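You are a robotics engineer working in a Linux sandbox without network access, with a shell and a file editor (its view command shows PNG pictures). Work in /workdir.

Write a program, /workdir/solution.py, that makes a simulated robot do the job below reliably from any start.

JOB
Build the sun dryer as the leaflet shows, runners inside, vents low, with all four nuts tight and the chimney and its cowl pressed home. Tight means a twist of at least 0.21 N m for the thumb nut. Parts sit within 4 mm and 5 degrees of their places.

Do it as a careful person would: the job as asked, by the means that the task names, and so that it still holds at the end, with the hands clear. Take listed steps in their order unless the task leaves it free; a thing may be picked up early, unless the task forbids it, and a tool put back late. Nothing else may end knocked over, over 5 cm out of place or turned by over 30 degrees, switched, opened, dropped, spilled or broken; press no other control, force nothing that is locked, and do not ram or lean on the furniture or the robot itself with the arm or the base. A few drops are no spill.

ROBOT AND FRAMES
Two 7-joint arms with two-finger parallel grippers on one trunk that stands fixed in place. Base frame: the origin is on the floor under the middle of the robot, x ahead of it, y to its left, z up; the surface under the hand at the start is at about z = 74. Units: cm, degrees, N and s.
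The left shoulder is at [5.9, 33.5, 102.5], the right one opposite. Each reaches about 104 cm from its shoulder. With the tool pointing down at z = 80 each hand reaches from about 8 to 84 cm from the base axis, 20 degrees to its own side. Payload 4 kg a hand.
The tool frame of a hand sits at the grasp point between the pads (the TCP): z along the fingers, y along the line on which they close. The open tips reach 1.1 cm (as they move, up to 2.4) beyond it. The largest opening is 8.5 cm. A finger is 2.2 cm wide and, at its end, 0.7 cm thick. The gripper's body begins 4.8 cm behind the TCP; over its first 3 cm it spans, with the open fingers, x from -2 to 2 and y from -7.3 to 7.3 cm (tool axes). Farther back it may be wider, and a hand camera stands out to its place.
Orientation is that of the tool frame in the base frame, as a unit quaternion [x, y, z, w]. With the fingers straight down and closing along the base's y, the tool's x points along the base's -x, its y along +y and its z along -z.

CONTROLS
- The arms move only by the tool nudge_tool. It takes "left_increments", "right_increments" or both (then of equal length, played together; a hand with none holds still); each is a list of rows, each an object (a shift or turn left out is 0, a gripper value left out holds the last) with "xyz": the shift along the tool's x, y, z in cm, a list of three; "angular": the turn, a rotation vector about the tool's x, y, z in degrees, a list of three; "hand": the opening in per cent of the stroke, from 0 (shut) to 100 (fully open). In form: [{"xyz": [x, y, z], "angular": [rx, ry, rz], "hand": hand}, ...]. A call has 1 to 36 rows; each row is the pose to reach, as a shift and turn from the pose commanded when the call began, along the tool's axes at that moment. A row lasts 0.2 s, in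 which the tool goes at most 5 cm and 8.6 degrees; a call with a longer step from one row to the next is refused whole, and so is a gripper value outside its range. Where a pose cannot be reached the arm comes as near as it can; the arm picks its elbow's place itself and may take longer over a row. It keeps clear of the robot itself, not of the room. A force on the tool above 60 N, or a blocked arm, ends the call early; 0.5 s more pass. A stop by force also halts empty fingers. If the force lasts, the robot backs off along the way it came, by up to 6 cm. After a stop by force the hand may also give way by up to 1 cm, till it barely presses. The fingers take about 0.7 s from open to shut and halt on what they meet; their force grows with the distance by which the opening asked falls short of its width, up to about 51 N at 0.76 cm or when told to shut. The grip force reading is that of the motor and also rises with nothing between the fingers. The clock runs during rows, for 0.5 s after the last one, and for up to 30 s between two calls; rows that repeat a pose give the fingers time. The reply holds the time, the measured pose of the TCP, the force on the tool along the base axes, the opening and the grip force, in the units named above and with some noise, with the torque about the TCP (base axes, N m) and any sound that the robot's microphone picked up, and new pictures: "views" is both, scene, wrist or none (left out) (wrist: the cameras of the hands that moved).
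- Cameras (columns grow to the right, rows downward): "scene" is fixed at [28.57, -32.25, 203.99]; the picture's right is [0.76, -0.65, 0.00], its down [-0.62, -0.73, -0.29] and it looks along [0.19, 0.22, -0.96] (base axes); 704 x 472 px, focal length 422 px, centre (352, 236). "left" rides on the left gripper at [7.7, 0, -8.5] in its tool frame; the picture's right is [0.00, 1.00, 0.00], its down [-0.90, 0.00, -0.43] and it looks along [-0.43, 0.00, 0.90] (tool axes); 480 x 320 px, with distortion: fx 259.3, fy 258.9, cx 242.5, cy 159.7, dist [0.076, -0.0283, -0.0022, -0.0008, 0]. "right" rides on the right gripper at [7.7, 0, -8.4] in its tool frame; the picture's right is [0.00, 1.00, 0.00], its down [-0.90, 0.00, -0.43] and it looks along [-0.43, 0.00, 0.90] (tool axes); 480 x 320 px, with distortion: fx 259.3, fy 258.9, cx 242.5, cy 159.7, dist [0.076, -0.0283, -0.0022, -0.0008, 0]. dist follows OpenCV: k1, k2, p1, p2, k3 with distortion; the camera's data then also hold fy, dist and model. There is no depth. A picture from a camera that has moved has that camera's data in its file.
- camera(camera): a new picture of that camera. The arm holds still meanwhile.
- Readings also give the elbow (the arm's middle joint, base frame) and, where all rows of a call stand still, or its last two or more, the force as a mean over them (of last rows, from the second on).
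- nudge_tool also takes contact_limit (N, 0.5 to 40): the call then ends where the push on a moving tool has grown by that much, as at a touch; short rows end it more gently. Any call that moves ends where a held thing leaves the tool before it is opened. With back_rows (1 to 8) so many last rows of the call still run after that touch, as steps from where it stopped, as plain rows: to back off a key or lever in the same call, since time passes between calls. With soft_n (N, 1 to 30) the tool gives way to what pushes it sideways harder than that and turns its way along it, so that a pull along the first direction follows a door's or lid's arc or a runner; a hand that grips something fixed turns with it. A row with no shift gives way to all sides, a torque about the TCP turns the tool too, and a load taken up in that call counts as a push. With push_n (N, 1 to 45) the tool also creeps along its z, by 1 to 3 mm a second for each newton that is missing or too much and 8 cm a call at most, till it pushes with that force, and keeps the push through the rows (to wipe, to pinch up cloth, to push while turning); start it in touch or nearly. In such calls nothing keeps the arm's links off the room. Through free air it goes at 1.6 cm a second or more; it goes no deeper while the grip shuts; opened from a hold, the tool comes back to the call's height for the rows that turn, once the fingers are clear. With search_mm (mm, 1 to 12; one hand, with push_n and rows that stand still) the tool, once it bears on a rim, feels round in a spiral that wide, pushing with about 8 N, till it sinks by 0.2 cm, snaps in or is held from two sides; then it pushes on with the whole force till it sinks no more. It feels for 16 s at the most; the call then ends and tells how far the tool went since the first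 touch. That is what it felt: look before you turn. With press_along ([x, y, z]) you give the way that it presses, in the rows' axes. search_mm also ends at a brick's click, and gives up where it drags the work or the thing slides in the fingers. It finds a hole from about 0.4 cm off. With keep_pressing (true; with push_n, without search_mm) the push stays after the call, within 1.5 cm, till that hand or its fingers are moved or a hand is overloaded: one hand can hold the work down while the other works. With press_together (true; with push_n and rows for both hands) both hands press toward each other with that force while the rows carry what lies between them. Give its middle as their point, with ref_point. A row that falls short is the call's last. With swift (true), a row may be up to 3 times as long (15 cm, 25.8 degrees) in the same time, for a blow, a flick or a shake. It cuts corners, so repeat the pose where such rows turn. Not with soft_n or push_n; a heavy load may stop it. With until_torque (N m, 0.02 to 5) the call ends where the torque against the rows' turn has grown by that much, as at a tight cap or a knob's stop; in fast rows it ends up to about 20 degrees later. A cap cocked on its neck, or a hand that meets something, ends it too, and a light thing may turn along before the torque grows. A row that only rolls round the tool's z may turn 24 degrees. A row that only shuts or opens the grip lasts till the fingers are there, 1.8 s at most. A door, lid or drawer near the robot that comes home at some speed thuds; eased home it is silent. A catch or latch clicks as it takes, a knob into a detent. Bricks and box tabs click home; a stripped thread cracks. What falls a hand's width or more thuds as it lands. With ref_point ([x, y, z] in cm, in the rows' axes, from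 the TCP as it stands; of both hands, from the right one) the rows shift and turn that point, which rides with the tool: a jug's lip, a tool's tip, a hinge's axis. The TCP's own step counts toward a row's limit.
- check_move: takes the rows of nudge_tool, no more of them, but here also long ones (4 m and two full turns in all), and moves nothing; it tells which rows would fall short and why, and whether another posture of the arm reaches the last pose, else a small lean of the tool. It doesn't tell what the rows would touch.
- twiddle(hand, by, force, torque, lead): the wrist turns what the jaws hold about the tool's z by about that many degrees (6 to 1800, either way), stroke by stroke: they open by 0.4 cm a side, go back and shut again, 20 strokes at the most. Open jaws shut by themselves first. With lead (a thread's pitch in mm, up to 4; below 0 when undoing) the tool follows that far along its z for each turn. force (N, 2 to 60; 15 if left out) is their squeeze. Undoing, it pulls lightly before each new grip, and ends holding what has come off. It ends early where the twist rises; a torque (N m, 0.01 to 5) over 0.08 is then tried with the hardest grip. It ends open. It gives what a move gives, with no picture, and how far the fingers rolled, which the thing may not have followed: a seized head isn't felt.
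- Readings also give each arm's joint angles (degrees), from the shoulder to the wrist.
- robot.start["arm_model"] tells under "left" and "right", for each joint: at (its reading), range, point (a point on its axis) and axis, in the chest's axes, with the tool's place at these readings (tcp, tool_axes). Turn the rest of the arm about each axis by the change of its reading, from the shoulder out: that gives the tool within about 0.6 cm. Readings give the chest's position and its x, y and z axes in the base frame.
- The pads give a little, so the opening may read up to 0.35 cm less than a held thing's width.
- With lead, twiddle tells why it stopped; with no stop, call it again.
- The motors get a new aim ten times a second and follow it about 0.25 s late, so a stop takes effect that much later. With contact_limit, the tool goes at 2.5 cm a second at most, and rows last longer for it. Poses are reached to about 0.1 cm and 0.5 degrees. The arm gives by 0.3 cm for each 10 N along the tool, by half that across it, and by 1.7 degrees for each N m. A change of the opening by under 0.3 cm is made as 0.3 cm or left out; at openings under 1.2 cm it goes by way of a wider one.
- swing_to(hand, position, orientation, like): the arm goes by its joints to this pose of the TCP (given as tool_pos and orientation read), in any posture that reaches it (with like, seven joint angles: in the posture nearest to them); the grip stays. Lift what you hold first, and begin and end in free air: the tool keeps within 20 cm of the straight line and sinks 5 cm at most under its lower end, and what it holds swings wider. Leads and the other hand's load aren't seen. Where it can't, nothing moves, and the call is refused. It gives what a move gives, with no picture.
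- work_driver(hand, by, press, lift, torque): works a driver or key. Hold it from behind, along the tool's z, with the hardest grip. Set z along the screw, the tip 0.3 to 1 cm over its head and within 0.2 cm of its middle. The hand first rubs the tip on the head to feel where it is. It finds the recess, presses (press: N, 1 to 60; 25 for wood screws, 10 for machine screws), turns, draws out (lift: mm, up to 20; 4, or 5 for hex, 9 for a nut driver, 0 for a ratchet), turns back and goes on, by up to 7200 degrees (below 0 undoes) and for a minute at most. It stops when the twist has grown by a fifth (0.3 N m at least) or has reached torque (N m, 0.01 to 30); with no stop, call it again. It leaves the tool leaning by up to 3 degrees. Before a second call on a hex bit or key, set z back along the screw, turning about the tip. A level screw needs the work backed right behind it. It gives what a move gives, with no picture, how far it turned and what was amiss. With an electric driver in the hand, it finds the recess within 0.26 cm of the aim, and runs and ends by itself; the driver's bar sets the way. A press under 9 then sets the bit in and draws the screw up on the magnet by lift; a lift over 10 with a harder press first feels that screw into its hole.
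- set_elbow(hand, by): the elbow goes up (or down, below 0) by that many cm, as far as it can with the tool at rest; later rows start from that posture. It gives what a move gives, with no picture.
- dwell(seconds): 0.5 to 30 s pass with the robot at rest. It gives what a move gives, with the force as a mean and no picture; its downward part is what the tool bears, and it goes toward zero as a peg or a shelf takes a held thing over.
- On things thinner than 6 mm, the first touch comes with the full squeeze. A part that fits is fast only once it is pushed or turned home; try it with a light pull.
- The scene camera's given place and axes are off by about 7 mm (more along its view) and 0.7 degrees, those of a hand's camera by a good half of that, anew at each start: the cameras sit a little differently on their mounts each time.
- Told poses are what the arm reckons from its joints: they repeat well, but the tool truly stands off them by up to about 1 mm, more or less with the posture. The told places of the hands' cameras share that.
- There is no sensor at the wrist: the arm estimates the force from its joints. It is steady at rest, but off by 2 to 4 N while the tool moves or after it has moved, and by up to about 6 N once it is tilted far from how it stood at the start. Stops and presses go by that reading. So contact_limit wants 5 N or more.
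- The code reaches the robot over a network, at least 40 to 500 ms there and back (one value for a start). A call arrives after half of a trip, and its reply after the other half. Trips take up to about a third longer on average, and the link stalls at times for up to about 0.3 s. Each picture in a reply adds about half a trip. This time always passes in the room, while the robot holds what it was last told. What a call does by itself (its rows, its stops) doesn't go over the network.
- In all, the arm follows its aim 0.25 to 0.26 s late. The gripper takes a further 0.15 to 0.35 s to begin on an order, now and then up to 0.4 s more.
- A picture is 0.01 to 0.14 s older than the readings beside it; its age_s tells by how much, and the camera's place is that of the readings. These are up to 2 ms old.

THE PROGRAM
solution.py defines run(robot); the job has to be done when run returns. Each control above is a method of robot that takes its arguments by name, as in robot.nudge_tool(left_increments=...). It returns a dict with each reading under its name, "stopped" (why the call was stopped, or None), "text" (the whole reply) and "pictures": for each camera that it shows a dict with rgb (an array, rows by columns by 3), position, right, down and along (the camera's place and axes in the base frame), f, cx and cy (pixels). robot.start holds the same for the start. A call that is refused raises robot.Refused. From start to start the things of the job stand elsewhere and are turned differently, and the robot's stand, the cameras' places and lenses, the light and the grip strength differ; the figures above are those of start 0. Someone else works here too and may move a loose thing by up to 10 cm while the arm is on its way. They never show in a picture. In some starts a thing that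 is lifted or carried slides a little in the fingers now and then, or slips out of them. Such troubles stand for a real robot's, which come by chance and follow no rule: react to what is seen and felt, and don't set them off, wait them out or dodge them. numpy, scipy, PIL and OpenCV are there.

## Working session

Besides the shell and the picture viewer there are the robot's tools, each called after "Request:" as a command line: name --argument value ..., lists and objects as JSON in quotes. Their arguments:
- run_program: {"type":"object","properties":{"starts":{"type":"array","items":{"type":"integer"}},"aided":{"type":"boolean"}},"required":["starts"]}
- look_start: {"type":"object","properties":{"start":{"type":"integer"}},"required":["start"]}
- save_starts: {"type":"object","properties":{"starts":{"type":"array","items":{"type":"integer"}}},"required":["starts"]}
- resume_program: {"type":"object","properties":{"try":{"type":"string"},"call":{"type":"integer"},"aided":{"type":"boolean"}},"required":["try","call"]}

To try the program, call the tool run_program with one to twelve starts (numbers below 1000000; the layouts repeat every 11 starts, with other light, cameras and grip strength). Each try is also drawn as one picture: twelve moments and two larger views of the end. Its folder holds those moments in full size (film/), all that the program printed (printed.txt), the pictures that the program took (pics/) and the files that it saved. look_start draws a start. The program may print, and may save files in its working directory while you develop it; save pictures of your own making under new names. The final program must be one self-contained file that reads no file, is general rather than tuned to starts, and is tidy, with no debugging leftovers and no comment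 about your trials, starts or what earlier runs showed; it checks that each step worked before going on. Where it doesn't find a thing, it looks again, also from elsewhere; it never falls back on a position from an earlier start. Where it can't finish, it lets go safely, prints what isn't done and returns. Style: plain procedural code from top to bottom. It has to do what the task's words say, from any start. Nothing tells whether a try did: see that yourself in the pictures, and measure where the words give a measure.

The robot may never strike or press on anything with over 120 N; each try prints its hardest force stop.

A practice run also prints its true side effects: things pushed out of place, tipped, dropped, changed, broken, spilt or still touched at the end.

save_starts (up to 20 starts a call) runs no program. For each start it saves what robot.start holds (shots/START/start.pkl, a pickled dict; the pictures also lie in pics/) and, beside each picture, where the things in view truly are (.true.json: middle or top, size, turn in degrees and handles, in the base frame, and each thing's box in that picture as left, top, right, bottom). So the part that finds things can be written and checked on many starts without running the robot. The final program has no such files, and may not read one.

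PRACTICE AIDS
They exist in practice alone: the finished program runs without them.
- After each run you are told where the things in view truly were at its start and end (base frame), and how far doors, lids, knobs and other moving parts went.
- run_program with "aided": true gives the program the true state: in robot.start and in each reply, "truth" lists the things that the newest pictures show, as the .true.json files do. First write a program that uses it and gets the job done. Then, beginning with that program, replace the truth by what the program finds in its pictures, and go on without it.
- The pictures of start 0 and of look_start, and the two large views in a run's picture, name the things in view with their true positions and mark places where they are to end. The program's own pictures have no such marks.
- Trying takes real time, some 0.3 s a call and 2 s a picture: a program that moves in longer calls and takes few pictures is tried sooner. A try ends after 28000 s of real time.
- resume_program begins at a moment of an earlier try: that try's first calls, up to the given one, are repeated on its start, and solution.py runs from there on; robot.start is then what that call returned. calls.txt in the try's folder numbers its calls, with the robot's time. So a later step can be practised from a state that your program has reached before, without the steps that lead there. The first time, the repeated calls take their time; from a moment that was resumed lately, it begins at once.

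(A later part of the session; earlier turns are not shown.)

```bash
cd /workdir; cat dev/src/77_sliding* dev/src/80_steps*
```

```text
# ---------------------------------------------------------------- sliding a thing out of a tight spot

def slides(thing):
    """The shifts by which the thing can be slid over what it lies on."""
    others, middle = without(S["things"], [thing]), middle_of([thing])

    def gap(way):
        pose = shift(way + 0.4 * Z) @ thing["pose"]
        return min(gap_between(pose, thing["shape"], where(other), other["shape"]) for other in others)
    for way in np.array(EIGHT_WAYS) @ S["base"]["pose"][:3, :3].T:
        for distance in range(2, 15, 2):
            ahead = middle + (distance + 1) * way
            level = abs(floor_under(ahead, others) - floor_under(middle, others)) < 0.3
            if not level or inside_table(ahead) < 3 or gap(distance * way) < min(gap(0 * way), 0.3) - 0.1:
                break
            yield distance * way


def cost_after(thing, way):
    """How awkward the thing is to take once it has been slid that way."""
    start, thing["pose"] = thing["pose"], shift(way) @ thing["pose"]
    best = best_pick(thing, 0.25)
    thing["pose"] = start
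    return best[0] + np.linalg.norm(way) / 5 if best else np.inf


def best_touch(thing, way):
    """The best pose in which shut fingers rest on the thing and can go that way with it, as (cost, hand, pose)."""
    top, options = np.r_[middle_of([thing])[:2], floor_under(middle_of([thing]), [thing])], []
    for hand, lean, yaw, roll in itertools.product(HANDS, range(0, 61, 15), range(0, 360, 30), range(0, 360, 45)):
        pose = turn(Z, yaw) @ turn(Y, lean) @ turn(Z, roll) @ DOWN
        points = apply(pose, hand_shape(0)["points"])
        pose = shift(top - points[points[:, 2] < points[:, 2].min() + 0.05].mean(0)) @ pose
        options.append(((lean / 30) ** 2 + strain(hand, [raised(pose, 3), pose, shift(way) @ pose]), hand, pose))

    def room(hand, pose):
        places = between(pose, shift(way) @ pose, 2) + [raised(pose, up) for up in (0, 3, 6, 9, 12)]
        return 0 if crosses(hand, pose) else min(clearance(hand, place, 0, ignore=[thing]) for place in places)
    return roomiest(options, room, 0.3)


def slide_free(thing):
    """Draws a thing that cannot be taken where it lies, with the finger tips on its top, to where it can."""
    thing["stray"] = True
    for cost, way in sorted(((cost_after(thing, way), way) for way in list(slides(thing))), key=lambda choice: choice[0]):
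        if touch := cost < np.inf and best_touch(thing, way):
            _, hand, pose = touch
            log('SLIDE',thing['kind'],way,hand,'%.1f %.1f slant %.0f'%(cost,touch[0],slant(pose)))
            set_opening(hand, 0)
            travel(hand, raised(pose, 3))
            if move(hand, raised(pose, -0.8), step=0.3, contact_limit=6):
                move(hand, shift(way) @ tool_pose(hand), step=0.6, **pressing(hand, 8))
                thing["pose"] = shift(way) @ thing["pose"]
            withdraw(hand, 0)
            return
# ---------------------------------------------------------------- the job

def corner_places(z):
    return [shift(SOCKET_X * x, SOCKET_Y * y, z) @ turn(Z, 90 * i) for i, (x, y) in enumerate(CORNERS)]


# The leaflet's steps: the part, what takes it, its places on that, and how far it goes in.
STEPS = (
    ("post", "base", corner_places(0), TENON),
    ("end wall", "base", [shift(SOCKET_X * x, 0, 0) @ turn(Z, 90 * x) for x in (1, -1)], WALL_HEIGHT),
    ("vented wall", "base", [shift(0, SOCKET_Y * y, 0) for y in (1, -1)], WALL_HEIGHT),
    ("heat plate", "base", [np.eye(4)], WALL_HEIGHT),
    ("screen", "base", [shift(0, 0, RUNNER_TOP)], WALL_HEIGHT - RUNNER_TOP),
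    ("screen", "base", [shift(0, 0, RUNNER_TOP + SCREEN_HEIGHT)], WALL_HEIGHT - RUNNER_TOP - SCREEN_HEIGHT),
    ("lid", "base", [shift(0, 0, WALL_HEIGHT)], STUD),
    ("nut", "base", corner_places(WALL_HEIGHT + LID_THICKNESS), STUD - LID_THICKNESS),
    ("chimney", "lid", [shift(LID_HOLES, 0, LID_THICKNESS)], SPIGOT),
    ("thermometer", "lid", [shift(-LID_HOLES, 0, LID_THICKNESS - STEM)], STEM),
    ("cowl", "chimney", [shift(0, 0, CHIMNEY_HEIGHT - PLUG)], PLUG),
)
REPEATS = {"post": 360, "end wall": 360, "vented wall": 180, "heat plate": 180, "screen": 180, "lid": 360}  # the rest are round
STEEPEST = {"post": 95, "nut": 48, "chimney": 95, "cowl": 22, "thermometer": 32}  # how far the hand may lean as it puts these in
TRIES = 9  # for each part


def loose(kind):
    return [thing for thing in S["things"] if thing["kind"] == kind and not thing.get("placed")]


def fetch(kind, task):
    """Gets a part of this kind into a hand, if possible in such a way that it can go straight to its place."""
    if not loose(kind) and not search_table(kind):
        raise Trouble(f"no {kind} is to be found")
    parts = [part for part in loose(kind) if "stray" in part] or loose(kind)[:1 if "wall" in kind else None]
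    for plan in (transfer, pick_to_hand_over):
        if ways := [(way, part) for part in parts if (way := plan(part, task))]:
            way, thing = min(ways, key=lambda choice: choice[0][0])
            log('PLAN',kind,plan.__name__,way[1],'%.1f slant %.0f'%(way[0],slant(as_taken(thing)@way[2].pose)),way[2][2:])
            pick_up(thing, *way[1:3])
            return thing
    if "rack" not in parts[0]:
        slide_free(parts[0])
    find_again(parts[0], middle_of(parts[:1]))
    raise Trouble(f"there is no way to take the {kind} to its place")


def install(kind, host, places, entry):
    """Puts a part of this kind into one of the places."""
    proud = PROUD.get(kind, 0)
    yaws = range(0, 360, REPEATS.get(kind, 45))
    targets = [host["pose"] @ raised(place, proud) @ turn(Z, yaw) for place in places for yaw in yaws]
    task = {"targets": targets, "rise": entry + HOVER, "steepest": STEEPEST.get(kind, 55)}
    if any(sits_at(part, target) for part in loose(kind) if not part.get("hand") and part["seen"] > 0.6 for target in targets):
        return
    thing = next((part for part in loose(kind) if part.get("hand")), None) or fetch(kind, task)
    for _ in range(4):
        if way := placing(thing["hand"], thing, inv(thing["pose"]), thing["width"], task, slack=10):
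            break
        hand_over(thing, task)
    else:
        raise Trouble(f"the {kind} cannot be brought into a grasp that serves")
    hand, place, thing["target"] = thing["hand"], inv(host["pose"]) @ way[1], way[1]
    travel(hand, raised(way[1] @ inv(thing["pose"]), entry - proud + HOVER))
    measure_in_hand(thing, host, way[1])
    lower(thing, host["pose"] @ place, entry - proud)
    let_go(thing)
    if not confirm(thing, host["pose"] @ place, hand):
        thing["stray"] = True
        raise Trouble(f"the {kind} does not sit right")


def take_stock():
    """Looks for a thing that has left the fingers: in its place, if it was right over that, and else round about."""
    for hand in HANDS:
        thing = held(hand)
        if thing and not still_held(thing):
            thing.update(hand=None, pose=where(thing))
            middle, (old_pose, rack), target = middle_of([thing]), thing["taken from"], thing.pop("target", None)
            if target is not None and np.linalg.norm((thing["pose"] - target)[:2, 3]) < 1.5:
                withdraw(hand, thing["width"] + SPARE)
                if confirm(thing, target, hand, 0.65):
                    continue
            thing.update(pose=old_pose, **({"rack": rack} if rack else {}))
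            find_again(thing, middle)


def vacant(kind, host, places):
    taken = [thing["pose"] for thing in built() if thing["kind"] == kind and "proud" not in thing]
    return [place for place in places if all(apart(host["pose"] @ place, pose)[0] > 1.5 for pose in taken)]


def advance(kind, host, places, entry):
    """Turns or presses home the part that was put in last, if it needs that; else puts in the next one."""
    take_stock()
    unfinished = [thing for thing in built() if "proud" in thing]
    if not unfinished:
        install(kind, host, vacant(kind, host, places), entry)
    elif kind == "nut":
        tighten(unfinished[0])
    else:
        press_home(unfinished[0])


def build(steps):
    """Does the steps in their order, as far as it can. Gives the parts that are not built in."""
    for number, (kind, host_kind, places, entry) in enumerate(steps):
        host, failures = next(thing for thing in built() if thing["kind"] == host_kind), collections.Counter()
        while left := len(vacant(kind, host, places)):
            try:
                advance(kind, host, places, entry)
            except Trouble as trouble:
                print(trouble)
                log('TROUBLE',trouble)
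                failures[left] += 1
                if failures[left] == TRIES:
                    return [kind] * left + [later[0] for later in steps[number + 1:] for _ in later[2]]
        log('STEP DONE',kind); checkpoint(str(number+len(STEPS)-len(steps)+1))
    return []


def set_down(thing, first_choices=()):
    """Sets down a thing that is held: at one of these poses, or else where there is room on the table."""
    hand, others = thing["hand"], without(S["things"], [thing])
    lying = shift(-middle_of([thing]) * [1, 1, 0]) @ raised(where(thing), S["table"] - lowest_point(thing))
    places = [(0, pose) for pose in first_choices]
    for spot in itertools.product(range(30, 70, 3), range(-60, 45, 3), [S["table"]]):
        gap = min(distances(apply(inv(where(other)), [spot]), other["shape"]["solids"])[0] for other in others)
        places += [(20 - min(gap, 14), shift(*spot[:2], 0) @ lying)] * int(inside_table(np.array(spot)) > 8)
    hold, load, width = inv(thing["pose"]), (thing["pose"], thing["shape"]), thing["width"] + SPARE
    options = [(cost + strain(hand, [place @ hold]), raised(place @ hold, 4)) for cost, place in places]
    way = roomiest(options, lambda pose: not crosses(hand, pose) and clearance(hand, pose, width, load) - 0.2)
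    if not way:
        raise Trouble(f"there is no room to set the {thing['kind']} down")
    travel(hand, way[1])
    move(hand, raised(way[1], -4), step=0.4, contact_limit=7)
    check_grip(thing)
    let_go(thing)


def shut_in(thing):
    """Whether the finished dryer would leave no room to take the thing."""
    present, dryer = S["things"], make_thing("dryer", S["base"]["pose"])
    S["things"] = [other for other in present if other["kind"] not in ("post", *BOARDS)] + [dryer]
    way = best_pick(thing, 0.3)
    S["things"] = present
    return not way


def make_room():
    """Moves the small parts that the dryer would shut in to where they can be taken later."""
    for thing in [part for kind in SMALL_PARTS for part in loose(kind) if shut_in(part)]:
        for _ in range(4):
            try:
                take_stock()
                if not thing.get("hand") and among(thing, S["things"]) and shut_in(thing) and (way := best_pick(thing, 0.3)):
                    log('MOVE ASIDE',thing['kind'],way[1],'%.1f'%way[0])
                    pick_up(thing, *way[1:])
                if thing.get("hand"):
                    set_down(thing)
                break
            except Trouble as trouble:
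                print(trouble)
                log('TROUBLE',trouble)


def put_away(hand):
    """Empties the hand and takes it clear of everything."""
    try:
        if held(hand) and still_held(held(hand)):
            set_down(held(hand), held(hand)["taken from"][:1])
        park(hand)
    except Trouble as trouble:
        print(trouble)


def run(robot):
    begin(robot)
    missing = [step[0] for step in STEPS for _ in step[2]]
    for _ in range(2):
        try:
            survey()
        except Trouble as trouble:
            print(trouble)
        else:
            log('SURVEY DONE'); inventory(); checkpoint('0')
            make_room()
            missing = build(STEPS)
            break
    for hand in HANDS:
        put_away(hand)
    print("Not built in: " + ", ".join(missing) if missing else "The sun dryer is built.")
```

```bash
cd /workdir; cat dev/src/60_survey* dev/src/47_strays*
```

```text
# ---------------------------------------------------------------- the survey

# Views for the left hand: the point looked at, distance, heading and dip. The right hand has them mirrored.
MIDLINE = -10
VIEWS = (((50, 2), 44, 0, 75), ((72, 16), 44, 0, 65), ((66, 44), 46, 35, 70), ((43, 44), 46, 45, 85), ((34, 14), 46, 30, 90))
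BASE_VIEWS = ((34, 110, 88), (32, 190, 80))
STEADY = (0.05, 0.05, 0.05, 0.1, 0.1, 0.1)  # how far a camera may be from where its arm reckons


def virtual_shot(hand, pose):
    """A shot as the hand would take it from this pose, without the picture."""
    tools = {hand: pose, OTHER[hand]: tool_pose(OTHER[hand])}
    return {**S["last shot"][hand], "told": pose @ S["mount"][hand], "tools": tools, "wobble": np.eye(4),
            "widths": {hand: FULL_OPENING, OTHER[hand]: opening_of(OTHER[hand])}}


def insight(shot, thing):
    """A logarithmic measure of how well the shot pins the thing down."""
    points, tangents, _ = visible_edges(shot, thing, S["things"])
    sights = apply(inv(pose_in(shot, thing)), eye_pose(shot)[:3, 3]) - points
    normals = unit(np.cross(tangents, sights)) * 30 / np.linalg.norm(sights, axis=1, keepdims=True)
    return np.linalg.slogdet(normals.T @ normals + 0.3 * np.eye(3))[1] / 3


def best_views(hand, subjects, target, distances, dips, taken=()):
    """Tool poses from which the hand sees much of the subjects, the best first; unlike the views already taken."""
    views = []
    for distance, dip, yaw in itertools.product(distances, dips, range(0, 360, 30)):
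        pose = viewpoint(hand, target, distance, yaw, dip)
        joints, cost = best_posture(hand, pose)
        if joints is None or room_from_other_arm(hand, joints) < 5 or clearance(hand, pose, FULL_OPENING) < 2.5:
            continue
        shot = virtual_shot(hand, pose)
        sight = unit(target - eye_pose(shot)[:3, 3])
        novelty = min([40] + [angle(sight, target - eye_pose(other)[:3, 3]) for other in taken])
        trip = max(apart(pose, tool_pose(hand))[0] / 4, abs(joints[6] - reading(hand, "joint angles")[6]) / 8)
        views.append((np.mean([insight(shot, subject) for subject in subjects]) + novelty / 30 - 0.1 * cost - 0.012 * trip, pose))
    return sorted(views, key=lambda view: -view[0])


def look_at(subjects, target, hands=HANDS, distances=(28, 38), dips=(45, 65, 90), taken=()):
    """A shot of the subjects by a free hand; None if no hand gets a view."""
    views = [(score, hand, pose) for hand in hands if not held(hand)
             for score, pose in best_views(hand, subjects, target, distances, dips, taken)[:3]]
    for _, hand, pose in sorted(views, key=lambda view: -view[0]):
        try:
            travel(hand, pose, FULL_OPENING, make_way=False)
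            return photo(hand)
        except Trouble:
            pass
    return None


def around(point, radius):
    return point[0] - radius, point[0] + radius, point[1] - radius, point[1] + radius


def sweep(hand, views):
    shots = []
    for point, distance, yaw, dip in views:
        try:
            travel(hand, viewpoint(hand, np.r_[point, S["table"]], distance, yaw * MIRROR[hand][1, 1], dip), FULL_OPENING)
            shots.append(photo(hand))
        except Trouble:
            pass
    return shots


def sweep_table(hand):
    return sweep(hand, [((x, MIDLINE + y * MIRROR[hand][1, 1]), *rest) for (x, y), *rest in VIEWS])


def find_base(shots):
    """Finds the base, with its x to the robot's right, and by it how the cameras truly sit on the hands."""
    base = make_thing("base", shift(0, 0, S["table"] + BASE_HEIGHT))
    for move, _ in matches(shots, [base], [], WORK_AREA, range(-180, 0, 4), 1):
        base["pose"] = move @ base["pose"]
        fit(shots, [([base], (1, 1, 0.03, 0.1, 0.1, 3))], [], (12, 8, 5, 3, 2, 2), STEADY, (0.4, 0.4, 0.4, 1, 1, 1))
    if base.get("seen", 0) < 0.7:
        raise Trouble("the base is not to be seen")
    return base


def standing(kind, y=0.0, z=0.0, lean=0.0):
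    return make_thing(kind, shift(0, y, S["table"] + z) @ turn(X, lean))


def kit():
    """The things to be found, as rigid groups, in the order in which they are best searched for."""
    posts = [standing("post", y, 2.6) for y in (-7.8, -2.6, 2.6, 7.8)]
    walls = [standing("end wall", y, 0.8, -3) for y in (5.1, 1.7)] + [standing("vented wall", y, 0.8) for y in (-1.7, -5.1)]
    return ([[standing(kind)] for kind in ("lid", "heat plate", "screen", "screen", "leaflet")] + [posts, walls]
            + [[standing(kind)] for kind in ("nut stand", "block", "nut", "nut", "nut", "nut", "chimney", "cowl", "thermometer")])


def add_rack(row):
    """Adds the rack in which a row of things stands, and measures each of them by itself."""
    along = (row[0]["pose"] - row[-1]["pose"])[:3, 3]
    feet = np.mean([thing["pose"][:3, 3] for thing in row], 0)
    rack = make_thing(row[0]["kind"].split()[-1] + " rack", frame(np.r_[feet[:2], S["table"]], Z, np.cross(along, Z)))
    for thing in row:
        thing["rack"] = rack
    S["things"].append(rack)


def find(group, shots):
    """Finds a group of things in the shots, or failing that in closer ones, and adds it to what is known."""
    found = locate(shots, group)
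    if found and group[0]["kind"] in SMALL_PARTS and group[0]["seen"] < 0.6:
        locate_stray(shots, group[0], around(middle_of(group), 8))
    if len(group) > 1:
        for move, _ in matches(shots, group, S["things"], WORK_AREA, range(0, 360, 6), 1):
            guess = group if found else [{**thing, "pose": move @ thing["pose"]} for thing in group]
            S["things"] += guess
            for _ in range(0 if found and group[0]["certainty"] > 0.9 else 2):
                shots += filter(None, [look_at(guess, middle_of(guess), dips=(55, 70), taken=shots[-1:])])
                found = False
            S["things"] = without(S["things"], guess)
            found = found or locate(shots, group, around(middle_of(guess), 8))
    if found:
        S["things"] += group
        if len(group) > 1:
            add_rack(group)
            for thing in group:
                measure(shots, thing)
    return found


def survey():
    """Looks the table over with both hands and notes what stands where."""
    S["things"] = [{"kind": "unknown", "shape": shape(box(*WORK_AREA, 0, 17)), "pose": shift(0, 0, S["table"])}]
    shots = []
    for hand in HANDS:
        shots += sweep_table(hand)
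        find_table(shots)
        centre = matches(shots, [make_thing("base", shift(0, 0, S["table"] + BASE_HEIGHT))], [], WORK_AREA, range(0, 180, 6), 1)
        shots += sweep(hand, [(move[:2, 3], *view) for move, _ in centre for view in BASE_VIEWS])
    S["things"] = [find_base(shots)]
    S["base"] = S["things"][0]
    S["base"]["placed"] = True
    for group in kit():
        find(group, shots)


def built():
    return [thing for thing in S["things"] if thing.get("placed")]


def find_dryer_again(shots):
    """Looks for the dryer round about where it stood."""
    shots, middle = list(shots), middle_of(built())
    for distances in ((26, 34), (34, 42), (44,)):
        shots += filter(None, [look_at(built(), middle, distances=distances, dips=(50, 65, 85), taken=shots)])
        if len(shots) > 1 and locate(shots, built(), around(middle, 14)):
            return


def found_at_ease(shots, thing, area):
    """Whether the shots show the thing as it lay, or slid elsewhere in the area, with its rack if it stands in one."""
    rack, before = thing.get("rack"), thing["pose"]
    if measure(shots, thing) > 0.75:
        return True
    thing["pose"] = before
    row = [other for other in S["things"] if rack and other.get("rack") is rack] or [thing]
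    poses = [other["pose"] for other in row]
    if locate(shots, row, area) and measure(shots, thing) > 0.75:
        if rack:
            moved = thing["pose"] @ inv(before) @ rack["pose"]
            rack["pose"] = frame(np.r_[moved[:2, 3], S["table"]], Z, moved[:3, 0])
        return True
    for other, pose in zip(row, poses):
        other["pose"] = pose
    return False


def find_again(thing, middle, shots=()):
    """Looks round the middle for a thing that has fallen or been moved. Says whether it was found; if not, it is forgotten."""
    places = [middle] + [middle + 10 * way for way in EIGHT_WAYS if inside_table(middle + 10 * way) > 0]
    markers = [make_thing("nut", shift(*place[:2], floor_under(place, S["things"]))) for place in places]
    shots, before, closer, found = list(shots), thing["pose"], False, False
    for _ in range(5):
        unseen = [marker for marker in markers if sum(insight(shot, marker) > 0 for shot in shots) < 2]
        subjects = [thing] if closer else unseen or markers
        shots += filter(None, [look_at(subjects, middle_of(subjects), distances=(30, 40), dips=(50, 65, 85), taken=shots)])
        if len(shots) > 1:
            if found := found_at_ease(shots, thing, around(middle, 18)):
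                break
            found = locate_stray(shots, thing, around(middle, 20))
            if found and closer and thing["seen"] > 0.65:
                break
            closer = found
    log('FOUND AGAIN' if found else 'LOST',thing['kind'],len(shots),'%.2f'%thing.get('seen',0),thing['pose'][:3,3],'tip %.0f'%tipped(thing),'stray' in thing)
    if apart(before, thing["pose"])[0] > 1:
        thing["failed"] = []
    if not found:
        S["things"] = without(S["things"], [thing])
    elif not among(thing, S["things"]):
        S["things"].append(thing)
    return found


def search_table(kind):
    """Looks all over the table for a part of this kind, with one hand after the other, then closely round the dryer."""
    shots, thing = [], {**standing(kind), "stray": True}
    for hand in HANDS:
        if not held(hand):
            shots += sweep_table(hand)
            if shots and find([thing], shots) and find_again(thing, middle_of([thing])):
                return True
    if shots and locate_stray(shots, thing, WORK_AREA) and find_again(thing, middle_of([thing])):
        return True
    return find_again(thing, middle_of([S["base"]]))


# ---------------------------------------------------------------- things that have fallen or been moved

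QUARTER_TURNS = [turn(way) for way in Rotation.create_group("O").as_rotvec(degrees=True)]
LEANS = (35, 70, 110, 145)  # first guesses for the tilt of a small part that leans on something


@functools.cache
def surface(kind, count=200):
    """Points all over a thing, from its middle, and their normals scaled by the area that each stands for."""
    solids, bounds = SHAPES[kind]["solids"], SHAPES[kind]["bounds"][0]
    solids = solids[~np.isin(solids[:, 7], (PLAIN, GLASS)) | (kind in SMALL_PARTS)]
    cloud = bounds[:3] + (bounds[3:6] + 0.1) * (2 * qmc.Halton(3, scramble=False).random(30000) - 1)
    skin = np.abs(distances(cloud, solids) - 0.05) < 0.05
    points = cloud[skin][:count]
    normals = unit(np.stack([distances(points + 0.01 * axis, solids) - distances(points, solids) for axis in (X, Y, Z)], 1))
    return points - SHAPES[kind]["middle"], normals * skin.mean() * (2 * bounds[3:6] + 0.2).prod() / 0.1 / len(points)


def foreground(shot, colour, known):
    """For each pixel how much it speaks for a thing of this main colour, or below zero against it."""
    own, counts = np.moveaxis(unexplained(shot, colour, known), 2, 0)
    eye, rim = eye_pose(shot)[:3, 3], S["table top"][:, 0]
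    rays = shot["far"] - eye
    ground = eye + rays * (S["table"] - eye[2]) / np.minimum(rays[..., 2:], -1)
    inward = (np.roll(rim, -1, 0) - rim)[:, ::-1] * [-1, 1]
    on_table = (ground[..., :2] @ inward.T > (rim * inward).sum(1)).all(2)
    strange = on_table & (colour_classes(shot) > PLAIN)
    strange[strange] = ~hidden(shot, ground[strange], known, 0.6)
    return cv2.GaussianBlur((on_table * np.select([own > 0, strange], [1, 0.4], -0.5 * counts)).astype(np.float32), (0, 0), 1)


def in_view(shots, layers, points):
    return [cv2.remap(layer, project(shot, points).astype(np.float32) / 2, None, cv2.INTER_LINEAR)
            for shot, layer in zip(shots, layers)]


def coverage(shots, layers, kind, middles, turns):
    """How much of the foreground, in square cm, a thing covers at each of these places and orientations."""
    points, normals = (part @ turns.as_matrix().transpose(0, 2, 1) for part in surface(kind))
    points += middles[:, None]
    total = -20 * np.maximum(S["table"] - 0.3 - points[..., 2].min(1), 0)
    for shot, values in zip(shots, in_view(shots, layers, points)):
        sights = eye_pose(shot)[:3, 3] - points
        facing = np.maximum(np.einsum("npi,npi->np", normals, sights), 0)
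        total += (values * facing * 30 ** 2 / np.maximum(np.linalg.norm(sights, axis=2), 16) ** 3).sum(1) / len(shots)
    return total


def silhouette_search(shots, layers, kind, area):
    """Climbs from many guesses toward the poses that cover the foreground best. Gives a few middles and orientations."""
    dice = np.random.default_rng(0)
    spots = dice.uniform((*area[::2], S["table"]), (*area[1::2], S["table"] + 17), (400, 400, 3))
    agreement = np.sum(in_view(shots, layers, spots), 0).ravel() + dice.uniform(0, 0.5 * len(shots), 400 * 400)
    middles, turns = spots.reshape(-1, 3)[np.argsort(-agreement)[:120]], Rotation.random(120, random_state=dice)
    size = np.linalg.norm(SHAPES[kind]["bounds"][0, 3:6])
    for scale, keep in zip(np.geomspace(1, 0.05, 30), np.geomspace(120, 4, 30).astype(int)):
        count, brood = len(middles), min(1500 // len(middles), 60)
        steps = dice.normal(size=(count, brood, 6)) * dice.uniform(size=(count, brood, 1)) * scale
        steps[:, 0] = 0
        middles = np.repeat(middles, brood, 0) + (0.5 + 0.3 * size) * steps.reshape(-1, 6)[:, :3]
        turns = Rotation.from_rotvec(0.8 * steps.reshape(-1, 6)[:, 3:]) * turns[np.repeat(np.arange(count), brood)]
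        scores = coverage(shots, layers, kind, middles, turns)
        fittest = np.arange(count) * brood + scores.reshape(count, brood).argmax(1)
        fittest = fittest[np.argsort(-scores[fittest])[:keep]]
        middles, turns = middles[fittest], turns[fittest]
    return middles, turns


def locate_stray(shots, thing, area):
    """Searches the area for a thing that may lie in any way and on anything. Says whether it was found."""
    kind, known = thing["kind"], without(S["things"], [thing])
    layers = [foreground(shot, main_colour(thing), known) for shot in shots]
    middles, turns = silhouette_search(shots, layers, kind, area)
    if kind in SMALL_PARTS:
        lays = [turn(Z, yaw) @ turn(Y, tilt) for tilt in REST_TILTS[kind] + LEANS
                for yaw in range(0, 360, 30 if tilt % 180 else 360)]
    else:
        lays = [turn(turns[0].as_rotvec(degrees=True)) @ quarter for quarter in QUARTER_TURNS]
        lays = [lay for lay in lays if kind not in FLAT_PARTS or lay[2, 2] > 0]
    cover = coverage(shots, layers, kind, np.tile(middles[0], (len(lays), 1)), Rotation.from_matrix(np.array(lays)[:, :3, :3]))
    trials = [make_thing(kind, shift(middles[0]) @ lays[i] @ shift(-thing["shape"]["middle"]))
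              for i in np.flatnonzero((cover > 0.7 * cover.max()) | (kind in SMALL_PARTS))]
    for trial in trials:
        at_rest = round(tipped(trial)) in REST_TILTS.get(kind, ())
        fit(shots, [([trial], (1, 1, 1, 1, 1, 20) if at_rest else (1, 1, 1, 8, 8, 8))], known, (13, 9, 7, 5, 3, 2, 1.5))
        trial["support"] += 8 * at_rest
    best = max([trial for trial in trials if kind not in SMALL_PARTS or supported(trial, known)], key=merit, default={"seen": 0})
    log('stray',kind,len(shots),cover.max().round(1),[('%.2f/%.0f/%.0f'%(t['seen'],t['support'],tipped(t))) for t in sorted(trials,key=merit)[::-1][:5]],best.get('pose',np.eye(4))[:3,3],len(trials))
    if best["seen"] > 0.5:
        thing.update(best, stray=True)
        thing.pop("rack", None)
    return best["seen"] > 0.5
```

```bash
cd /workdir; cat dev/src/40_vision* dev/src/45_search*
```

```text
# ---------------------------------------------------------------- measuring in pictures
# A shot is a picture with the tool's pose. A thing is a dict with its shape, its pose and, while it is carried,
# the hand that holds it; the pose is then in the frame of that tool.

CONTRAST = np.array([[0.3, 0.3, 0.2], [1.0, -1.0, 0.0], [0.35, 0.35, -0.7]], np.float32)


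def among(thing, things):
    return any(thing is other for other in things)


def without(things, left_out):
    return [thing for thing in things if not among(thing, left_out)]


def told_pose(picture):
    return frame(picture["position"], np.array(picture["along"]), np.array(picture["right"]))


def make_shot(hand, picture, tools, widths):
    rgb = picture["rgb"].astype(np.float32)
    lens = (picture["f"], picture.get("fy", picture["f"]), picture["cx"], picture["cy"], *picture.get("dist", np.zeros(5)))
    return {"hand": hand, "rgb": rgb, "contrast": cv2.GaussianBlur(rgb @ CONTRAST.T, (0, 0), 0.6), "lens": lens,
            "told": tools[hand] @ S["mount"][hand], "tools": tools, "widths": widths, "wobble": np.eye(4)}


def eye_pose(shot):
    return shot["told"] @ S["mount error"][shot["hand"]] @ shot["wobble"]


def to_pixels(shot, points):
    """Pixels of points in the camera's frame; those out of sight land outside the picture."""
    fx, fy, cx, cy, k1, k2, p1, p2, k3 = shot["lens"]
    depth = np.maximum(points[..., 2], 1e-3)
    x, y = points[..., 0] / depth, points[..., 1] / depth
    r2 = x * x + y * y
    radial = np.where(r2 < 2, 1 + r2 * (k1 + r2 * (k2 + r2 * k3)), 1e3)
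    return np.stack([fx * (x * radial + 2 * p1 * x * y + p2 * (r2 + 2 * x * x)) + cx - 0.5,
                     fy * (y * radial + 2 * p2 * x * y + p1 * (r2 + 2 * y * y)) + cy - 0.5], -1)


def project(shot, points):
    return to_pixels(shot, apply(inv(eye_pose(shot)), points))


def inside(shot, pixels, margin):
    rows, columns = shot["rgb"].shape[:2]
    return (pixels > margin).all(-1) & (pixels < np.array([columns, rows]) - 1 - margin).all(-1)


def sample(image, pixels):
    grid = pixels.astype(np.float32).reshape(len(pixels), -1, 2)
    values = cv2.remap(image, grid, None, cv2.INTER_LINEAR, borderMode=cv2.BORDER_REPLICATE)
    return values.reshape(pixels.shape[:-1] + image.shape[2:])


def pose_in(shot, thing):
    return shot["tools"][thing["hand"]] @ thing["pose"] if thing.get("hand") else thing["pose"]


def hidden(shot, points, things, grow=0.1):
    """Which points are hidden by these things or by the hands."""
    eye = eye_pose(shot)[:3, 3]
    screens = [(pose_in(shot, thing), thing["shape"], grow) for thing in things]
    screens += [(tool, hand_shape(shot["widths"][hand], hand != shot["hand"]), 0.1) for hand, tool in shot["tools"].items()]
    result = np.zeros(len(points), bool)
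    for pose, body, margin in screens:
        back = inv(pose)
        own_points, own_eye = apply(back, points), apply(back, eye)
        behind = ~result & blocked(own_points, own_eye, body["bounds"], margin)
        if behind.any():
            result[behind] = blocked(own_points[behind], own_eye, body["solids"], margin)
    return result


def visible_edges(shot, thing, others):
    """The thing's edge samples that the shot shows: points and tangents in its frame, and which are outlines."""
    pose = pose_in(shot, thing)
    eye = apply(inv(pose), eye_pose(shot)[:3, 3])
    rows = thing["shape"]["edges"]
    points, tangents, radius = rows[:, :3].copy(), rows[:, 3:6], rows[:, 12]
    limb = radius != 0
    if limb.any():
        to_eye = (eye - points[limb]) * [1, 1, 0]
        cos = np.minimum(np.abs(radius[limb]) / np.maximum(np.linalg.norm(to_eye, axis=1), 1e-6), 1)[:, None]
        points[limb] += (np.abs(radius[limb, None]) * cos * unit(to_eye)
                         + radius[limb, None] * np.sqrt(1 - cos ** 2) * np.cross(Z, unit(to_eye)))
    sight = unit(eye - points)
    facing = np.stack([(rows[:, 6:9] * sight).sum(1), (rows[:, 9:12] * sight).sum(1)], 1)
    outline = limb | ((facing.max(1) > 0.05) & (facing.min(1) <= 0.03))
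    keep = (outline | (facing.min(1) > 0.25)) & (np.abs((tangents * sight).sum(1)) < 0.98)
    keep &= inside(shot, project(shot, apply(pose, points)), 5)
    if keep.any():
        keep[keep] = ~blocked(points[keep], eye, thing["shape"]["solids"], -0.02)
        keep[keep] = ~hidden(shot, apply(pose, points[keep] + 0.3 * sight[keep]), without(others, [thing]))
    return points[keep], tangents[keep], outline[keep]


def match_edges(shot, pixels, normals, reach):
    """For each pixel the offset along its normal to the likeliest edge, and that edge's contrast."""
    steps = np.arange(-reach - 1, reach + 1.01, 0.5)
    along = np.stack([-normals[:, 1], normals[:, 0]], 1)
    grid = (pixels[:, None, None] + steps[None, :, None, None] * normals[:, None, None]
            + np.array([-1, 0, 1])[None, None, :, None] * along[:, None, None])
    profile = sample(shot["contrast"], grid).mean(2)
    slope = np.linalg.norm(profile[:, 2:] - profile[:, :-2], axis=2)
    peak = (slope[:, 1:-1] >= slope[:, :-2]) & (slope[:, 1:-1] >= slope[:, 2:])
    score = peak * np.sqrt(slope[:, 1:-1]) * np.exp(-0.5 * (steps[2:-2] / (0.8 * reach)) ** 2)
    best, row = score.argmax(1) + 1, np.arange(len(pixels))
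    before, top, after = slope[row, best - 1], slope[row, best], slope[row, best + 1]
    fine = np.clip(0.5 * (before - after) / np.minimum(before - 2 * top + after, -1e-6), -1, 1)
    return steps[best + 1] + 0.5 * fine, top * (score.max(1) > 0)


def edge_terms(shot, thing, samples, reach):
    """Offsets of the matched edges, their contrast, the points in the camera's frame and how the offsets change as these move."""
    points, tangents, _ = samples
    view = inv(eye_pose(shot)) @ pose_in(shot, thing)
    seen = apply(view, points)
    pixels = to_pixels(shot, seen)
    along = unit(to_pixels(shot, seen + 0.01 * tangents @ view[:3, :3].T) - pixels)
    normals = np.stack([along[:, 1], -along[:, 0]], 1)
    slope = np.stack([((to_pixels(shot, seen + 0.001 * axis) - pixels) * normals).sum(1) for axis in (X, Y, Z)], 1) / 0.001
    return *match_edges(shot, pixels, normals, reach), seen, slope


def leverage(points, slope, pivot):
    """How the offsets change as the points are shifted along and turned about the pivot's axes."""
    slope = slope @ pivot[:3, :3]
    return np.c_[slope, np.cross(apply(inv(pivot), points), slope)]


def fit(shots, loose, others=(), reaches=(8, 5, 3, 2, 2), wobble=None, mount=None, anchors=()):
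    """Moves rigid groups of things, given as (things, play), till their edges lie on those in the shots.

    A play is how far a pose may be off, along and about the axes of the table or of the tool that holds it. With
    wobble each shot's camera but the first may be off by such a play too, and with mount the cameras on their mounts.
    Anchors are measured but stay put. Each thing notes the share of its outline that was seen.
    """
    blocks = [(group, play, np.eye(4) if group[0].get("hand") else shift(group[0]["pose"][:3, 3])) for group, play in loose]
    blocks += [([shot], wobble, None) for shot in shots[1:] if wobble] + [([hand], mount, None) for hand in HANDS if mount]
    stiffness = np.array([1 / np.maximum(np.r_[play[:3], np.radians(play[3:])], 1e-5) ** 2 for _, play, _ in blocks]).ravel()
    things = list({id(thing): thing for group in [anchors] + [group for group, _ in loose] for thing in group}.values())
    others = without(others, things) + things
    drift = np.zeros(len(stiffness))
    for round_, reach in enumerate(reaches):
        if round_ % 2 == 0:
            pairs = [(shot, thing, visible_edges(shot, thing, others)) for shot in shots for thing in things
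                     if not among(thing, shot.get("disregard", ()))]
        rows, offsets, weights = [], [], []
        found = {id(thing): np.zeros(3) for thing in things}
        for shot, thing, samples in pairs:
            if not len(outline := samples[2]):
                continue
            offset, contrast, seen, slope = edge_terms(shot, thing, samples, reach)
            row = np.zeros((len(offset), len(blocks), 6))
            for i, (group, _, pivot) in enumerate(blocks):
                if among(thing, group):
                    row[:, i] = leverage(seen, slope, inv(eye_pose(shot)) @ pose_in(shot, {**thing, "pose": pivot}))
                elif group == [shot["hand"]] or (among(shot, group) and thing.get("hand") != shot["hand"]):
                    row[:, i] = -leverage(seen, slope, np.eye(4))
            rows.append(row.reshape(len(offset), -1))
            offsets.append(offset)
            weights.append(np.clip((contrast - 1.5) / 8, 0, 1) * np.where(outline, 1, 0.5 if reach <= 3 else 0.1))
            contrast = contrast * (np.abs(offset) < 1)
            found[id(thing)] += (outline & (contrast > 3)).sum(), outline.sum(), np.clip(contrast / 4 - 1, -0.6, 1).sum()
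        for thing, (matched, shown, support) in zip(things, found.values()):
            thing.update(seen=matched / (shown + 4), shown=shown, support=support)
        if not rows or not blocks:
            break
        rows, offsets, weights = np.vstack(rows), np.concatenate(offsets), np.concatenate(weights)
        step = np.zeros(len(stiffness))
        for scale in np.geomspace(0.6 * reach, 0.2 * reach, 6):
            weight = weights / (1 + ((offsets - rows @ step) / scale) ** 2) ** 2 * 4 / reach ** 2
            step = np.linalg.solve((rows.T * weight) @ rows + np.diag(stiffness), (rows.T * weight) @ offsets - stiffness * drift)
        drift += step
        for (group, _, pivot), change in zip(blocks, map(twist, step.reshape(-1, 6))):
            for member in group:
                if pivot is not None:
                    member["pose"] = pivot @ change @ inv(pivot) @ member["pose"]
                elif member in HANDS:
                    S["mount error"][member] = S["mount error"][member] @ change
                else:
                    member["wobble"] = member["wobble"] @ change


def share_seen(things):
    return np.average([thing["seen"] for thing in things], weights=[thing["shown"] + 0.1 for thing in things])


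# ---------------------------------------------------------------- searching in pictures

CELL = 0.4
WORK_AREA = (20, 100, -88, 60)


def colour_classes(shot):
    """Each pixel's colour, judged against the green of the table; -1 where a hand is in the way."""
    if "colours" not in shot:
        rgb = cv2.GaussianBlur(shot["rgb"], (0, 0), 0.7)[::2, ::2] + 1
        green = (rgb[..., 1] > 1.12 * rgb[..., 0]) & (rgb[..., 1] > 1.08 * rgb[..., 2])
        if green.mean() > 0.08:
            S["green"][shot["hand"]] = np.median(rgb[green], 0)
        tone = np.log(rgb / S["green"][shot["hand"]])
        warm, yellow, bright = tone[..., 0] - tone[..., 1], tone[..., 1] - tone[..., 2], tone.mean(2)
        grey = (warm > 0.15) & (warm < 0.36) & (yellow < -0.1)
        tests = {RED: (warm > 0.85) & (bright > -1.4), BLACK: grey & (bright < -0.15), WHITE: grey,
                 PLAIN: warm < 0.36, LIGHT: yellow > 1.6 * (warm - 0.46)}
        colours = np.select(list(tests.values()), list(tests), DARK)
        shot["dull"] = ~np.isin(colours, (RED, BLACK)) & (bright < 0.55)
        fx, fy, cx, cy, *distortion = shot["lens"]
        pixels = 2.0 * np.indices(colours.shape)[::-1].reshape(2, -1).T + 0.5
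        rays = cv2.undistortPoints(pixels[:, None], np.array([[fx, 0, cx], [0, fy, cy], [0, 0, 1]]), np.array(distortion))[:, 0]
        shot["far"] = apply(eye_pose(shot), 90 * np.c_[rays, np.ones(len(rays))]).reshape(rgb.shape)
        covered = hidden(shot, shot["far"][::2, ::2].reshape(-1, 3), []).reshape(colours[::2, ::2].shape)
        shot["colours"] = np.where(np.kron(ndimage.binary_dilation(covered), np.ones((2, 2))), -1, colours)
    return shot["colours"]


def unexplained(shot, colour, known):
    """Two layers: the pixels of this colour that no known thing accounts for, and the pixels that have a say."""
    colours = colour_classes(shot)
    left_over = colours == colour
    if any(thing["kind"] == "lid" and thing.get("placed") for thing in known):
        known = [thing for thing in known if thing["kind"] not in INNER_PARTS]
    for thing, (paints, pixels) in itertools.product(known, (((colour, PLAIN), True), ((GLASS,), shot["dull"]))):
        solids, back, doubt = thing["shape"]["solids"], inv(pose_in(shot, thing)), left_over & pixels
        solids = solids[np.isin(solids[:, 7], paints)]
        if len(solids):
            left_over[doubt] = ~blocked(apply(back, shot["far"][doubt]), apply(back, eye_pose(shot)[:3, 3]), solids, 0.4)
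    return np.stack([left_over, left_over | ((colours != colour) & (colours >= 0))], -1).astype(np.float32)


def evidence(shots, layers, grid, height):
    """For each cell of the grid, how well the shots agree that the colour is there at that height."""
    points = np.concatenate([grid, np.full(grid.shape[:2] + (1,), height)], -1)
    total = np.zeros(grid.shape, np.float32)
    for shot, layer in zip(shots, layers):
        total += cv2.remap(layer, project(shot, points).astype(np.float32) / 2, None, cv2.INTER_LINEAR)
    return ((total[..., 0] + 0.05) / (total[..., 1] + 0.1)) ** 2


def cells(x0, x1, y0, y1):
    return np.stack(np.meshgrid(np.arange(x0, x1, CELL), np.arange(y0, y1, CELL)), -1)


def find_table(shots):
    """The outline of the green table top."""
    grid = cells(*WORK_AREA)
    green = evidence(shots, [unexplained(shot, PLAIN, []) for shot in shots], grid, S["table"]) > 0.8
    S["table top"] = cv2.convexHull(grid[ndimage.binary_opening(green, np.ones((7, 7)))].astype(np.float32))


def inside_table(point):
    return cv2.pointPolygonTest(S["table top"], (float(point[0]), float(point[1])), True)


def main_colour(thing):
    solids = thing["shape"]["solids"]
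    return np.bincount(solids[:, 7].astype(int), solids[:, 3:6].prod(1) * (solids[:, 7] != PLAIN)).argmax()


def matches(shots, group, known, area, yaws, count):
    """The likeliest ways in which a rigid group may have been slid over the table, by its main colour, with scores."""
    colour = main_colour(group[0])
    bodies = [(thing["pose"], thing["shape"]["solids"][thing["shape"]["solids"][:, 7] == colour]) for thing in group]
    spots = np.vstack([apply(pose, corners(row)) for pose, solids in bodies for row in solids])
    middle = (spots.min(0) + spots.max(0))[:2] / 2
    half = int((np.linalg.norm(spots[:, :2] - middle, axis=1).max() + 2.5) / CELL)
    own = CELL * np.stack(np.meshgrid(*2 * [np.arange(-half, half + 1)]), -1) + middle
    bottom, top = spots[:, 2].min(), spots[:, 2].max()
    heights = np.linspace(min(top, S["table"] + 14) - 0.1, bottom + 0.1, 2 + min(12, int(top - bottom)))
    slices = [np.any([distances(apply(inv(pose), np.c_[own.reshape(-1, 2), np.full(own.size // 2, z)]), solids) < 0.1
                      for pose, solids in bodies], 0) for z in heights]
    wide = np.flatnonzero(np.sum(slices, 1) > 0.6 * np.sum(slices, 1).max())
    layers = [unexplained(shot, colour, known) for shot in shots]
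    grid = cells(*(np.array(area) + half * CELL * np.array([-1, 1, -1, 1])))
    sections = []
    for i in wide[np.unique(np.linspace(0, 0.7 * len(wide), 3).astype(int))]:
        body = slices[i].reshape(own.shape[:2])
        filled = body | (ndimage.binary_closing(body, np.ones((9, 9))) & (body.sum() * CELL ** 2 > 30))
        outside = ndimage.distance_transform_edt(~filled) * CELL
        band = (outside > 0.7) & (outside < 2)
        sections.append((evidence(shots, layers, grid, heights[i]), (body / body.sum() - band / band.sum()).astype(np.float32)))
    warps = [cv2.getRotationMatrix2D((half, half), -yaw, 1) for yaw in yaws]
    scores = [np.mean([cv2.filter2D(seen, -1, cv2.warpAffine(pattern, warp, pattern.shape))
                       for seen, pattern in sections], 0)[half:-half, half:-half] for warp in warps]
    best, best_yaw, grid = np.max(scores, 0), np.array(yaws)[np.argmax(scores, 0)], grid[half:-half, half:-half]
    found = []
    while len(found) < count and best.max() > max([0.15] + [0.6 * score for _, score in found]):
        cell = np.unravel_index(best.argmax(), best.shape)
        if inside_table(grid[cell]) > -0.5:
            found.append((shift(*grid[cell], 0) @ turn(Z, best_yaw[cell]) @ shift(*-middle, 0), float(best[cell])))
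        best[np.linalg.norm(grid - grid[cell], axis=2) < 2.5] = -1
    return found


def lying(kind, tilt, floor=0.0):
    """The pose in which a thing of this kind touches the table, or a floor above it, tipped by so many degrees."""
    pose = turn(Y, tilt)
    return raised(pose, S["table"] + floor - apply(pose, SHAPES[kind]["points"])[:, 2].min())


def tipped(thing):
    return angle(where(thing)[:3, 2], Z)


def middle_of(things):
    return np.mean([apply(where(thing), thing["shape"]["middle"]) for thing in things], 0)


def lowest_point(thing):
    return apply(where(thing), thing["shape"]["points"])[:, 2].min()


def floor_under(point, things):
    """The height of the table, or of the highest of the things, at this place."""
    column = np.r_[point[:2], S["table"]] + np.outer(np.arange(0, 24, 0.1), Z)
    filled = np.any([distances(apply(inv(where(thing)), column), thing["shape"]["solids"]) < 0.06 for thing in things], 0)
    return column[filled, 2].max(initial=S["table"])


def supported(thing, known):
    return S["table"] - 0.45 < lowest_point(thing) < floor_under(middle_of([thing]), known) + 0.6


def on_its_side(thing):
    return 20 < tipped(thing) < 160


def variants(thing):
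    """The poses of the thing that its colours do not tell from the one that it has."""
    if "rack" in thing and thing["kind"] != "post":
        return [thing["pose"] @ shift(0, y, 0) @ turn(X, lean) for y in (0, -0.5, 0.5) for lean in (0, -3.5, 3.5, -7, 7)]
    pivot = shift(middle_of([thing]))
    spins = range(0, 360, {"post": 90, "lid": 180, "leaflet": 180}.get(thing["kind"], 360))
    ends = (0, 180) if on_its_side(thing) else (0,)
    return [pivot @ turn(Z, yaw) @ inv(pivot) @ thing["pose"] @ turn(Z, spin) for yaw in ends for spin in spins]


def play_of(thing):
    """How far a thing that has been found may be from where it is taken to be."""
    if "rack" in thing:
        return 0.4, 0.4, 0.005, 1.5, 1.5, 3
    rise, tilt = (0.1, 1) if "stray" in thing else (0.01, 0.3) if thing["kind"] in SMALL_PARTS else (0.005, 0.1)
    return (0.7, 0.7, rise, tilt, tilt, 20) if thing["kind"] in SMALL_PARTS else (1, 1, rise, tilt, tilt, 4)


def merit(thing):
    """How well a thing that has been fitted accounts for the edges in the pictures."""
    return thing["support"] + 40 * thing["seen"]


def measure(shots, thing, reaches=(7, 5, 3, 2, 1.5)):
    """Fits a thing on the table to the shots, in each of its variants. Gives the share of its outline that was seen."""
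    trials = [{**thing, "pose": pose} for pose in variants(thing)]
    for trial in trials:
        fit(shots, [([trial], play_of(thing))], without(S["things"], [thing]), reaches)
    thing.update(max(trials, key=lambda trial: merit(trial) + 3 * (trial is trials[0])))
    return thing["seen"]


def locate(shots, group, area=WORK_AREA, count=3):
    """Searches the area for a group of things that rest in a usual way. Says whether it found their poses."""
    everything, known = S["things"], without(S["things"], group)
    S["things"], kind = known, group[0]["kind"]
    rests = [[thing["pose"] for thing in group]]
    if len(group) == 1 and "rack" not in group[0]:
        floors = (0, STAND_HEIGHT) if kind == "nut" else (0,)
        rests = [[lying(kind, tilt, floor)] for floor in floors for tilt in REST_TILTS.get(kind, (0,))[:2]]
    best = (0, None)
    for poses in rests:
        start = [{**thing, "pose": pose} for thing, pose in zip(group, poses)]
        yaws = range(0, 360, 4) if kind not in SMALL_PARTS else range(0, 360, 12) if on_its_side(start[0]) else [0]
        for move, score in matches(shots, start, known, area, yaws, count):
            trial = [{**thing, "pose": move @ thing["pose"]} for thing in start]
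            if len(trial) > 1:
                fit(shots, [(trial, (1, 1, 0.005, 0.1, 0.1, 4))], known, (9, 7, 5, 3, 2, 1.5))
                if not trial[0].get("placed"):
                    fit(shots, [([thing], (0.1, 0.1, 0.005, 2, 2, 0.5)) for thing in trial], known, (4, 3, 2, 1.5))
            else:
                measure(shots, trial[0], (9, 7, 5, 3, 2, 1.5))
            overlap = min(gap_between(a["pose"], a["shape"], where(b), b["shape"]) for a in trial for b in known)
            if len(trial) > 1 or "rack" in trial[0] or supported(trial[0], known):
                best = max(best, (share_seen(trial) + 0.5 * score + min(overlap + 0.6, 0), trial), key=lambda choice: choice[0])
    S["things"] = everything
    if best[0] > 0.75:
        for thing, trial in zip(group, best[1]):
            thing.update(trial, certainty=best[0])
    return best[0] > 0.75
```

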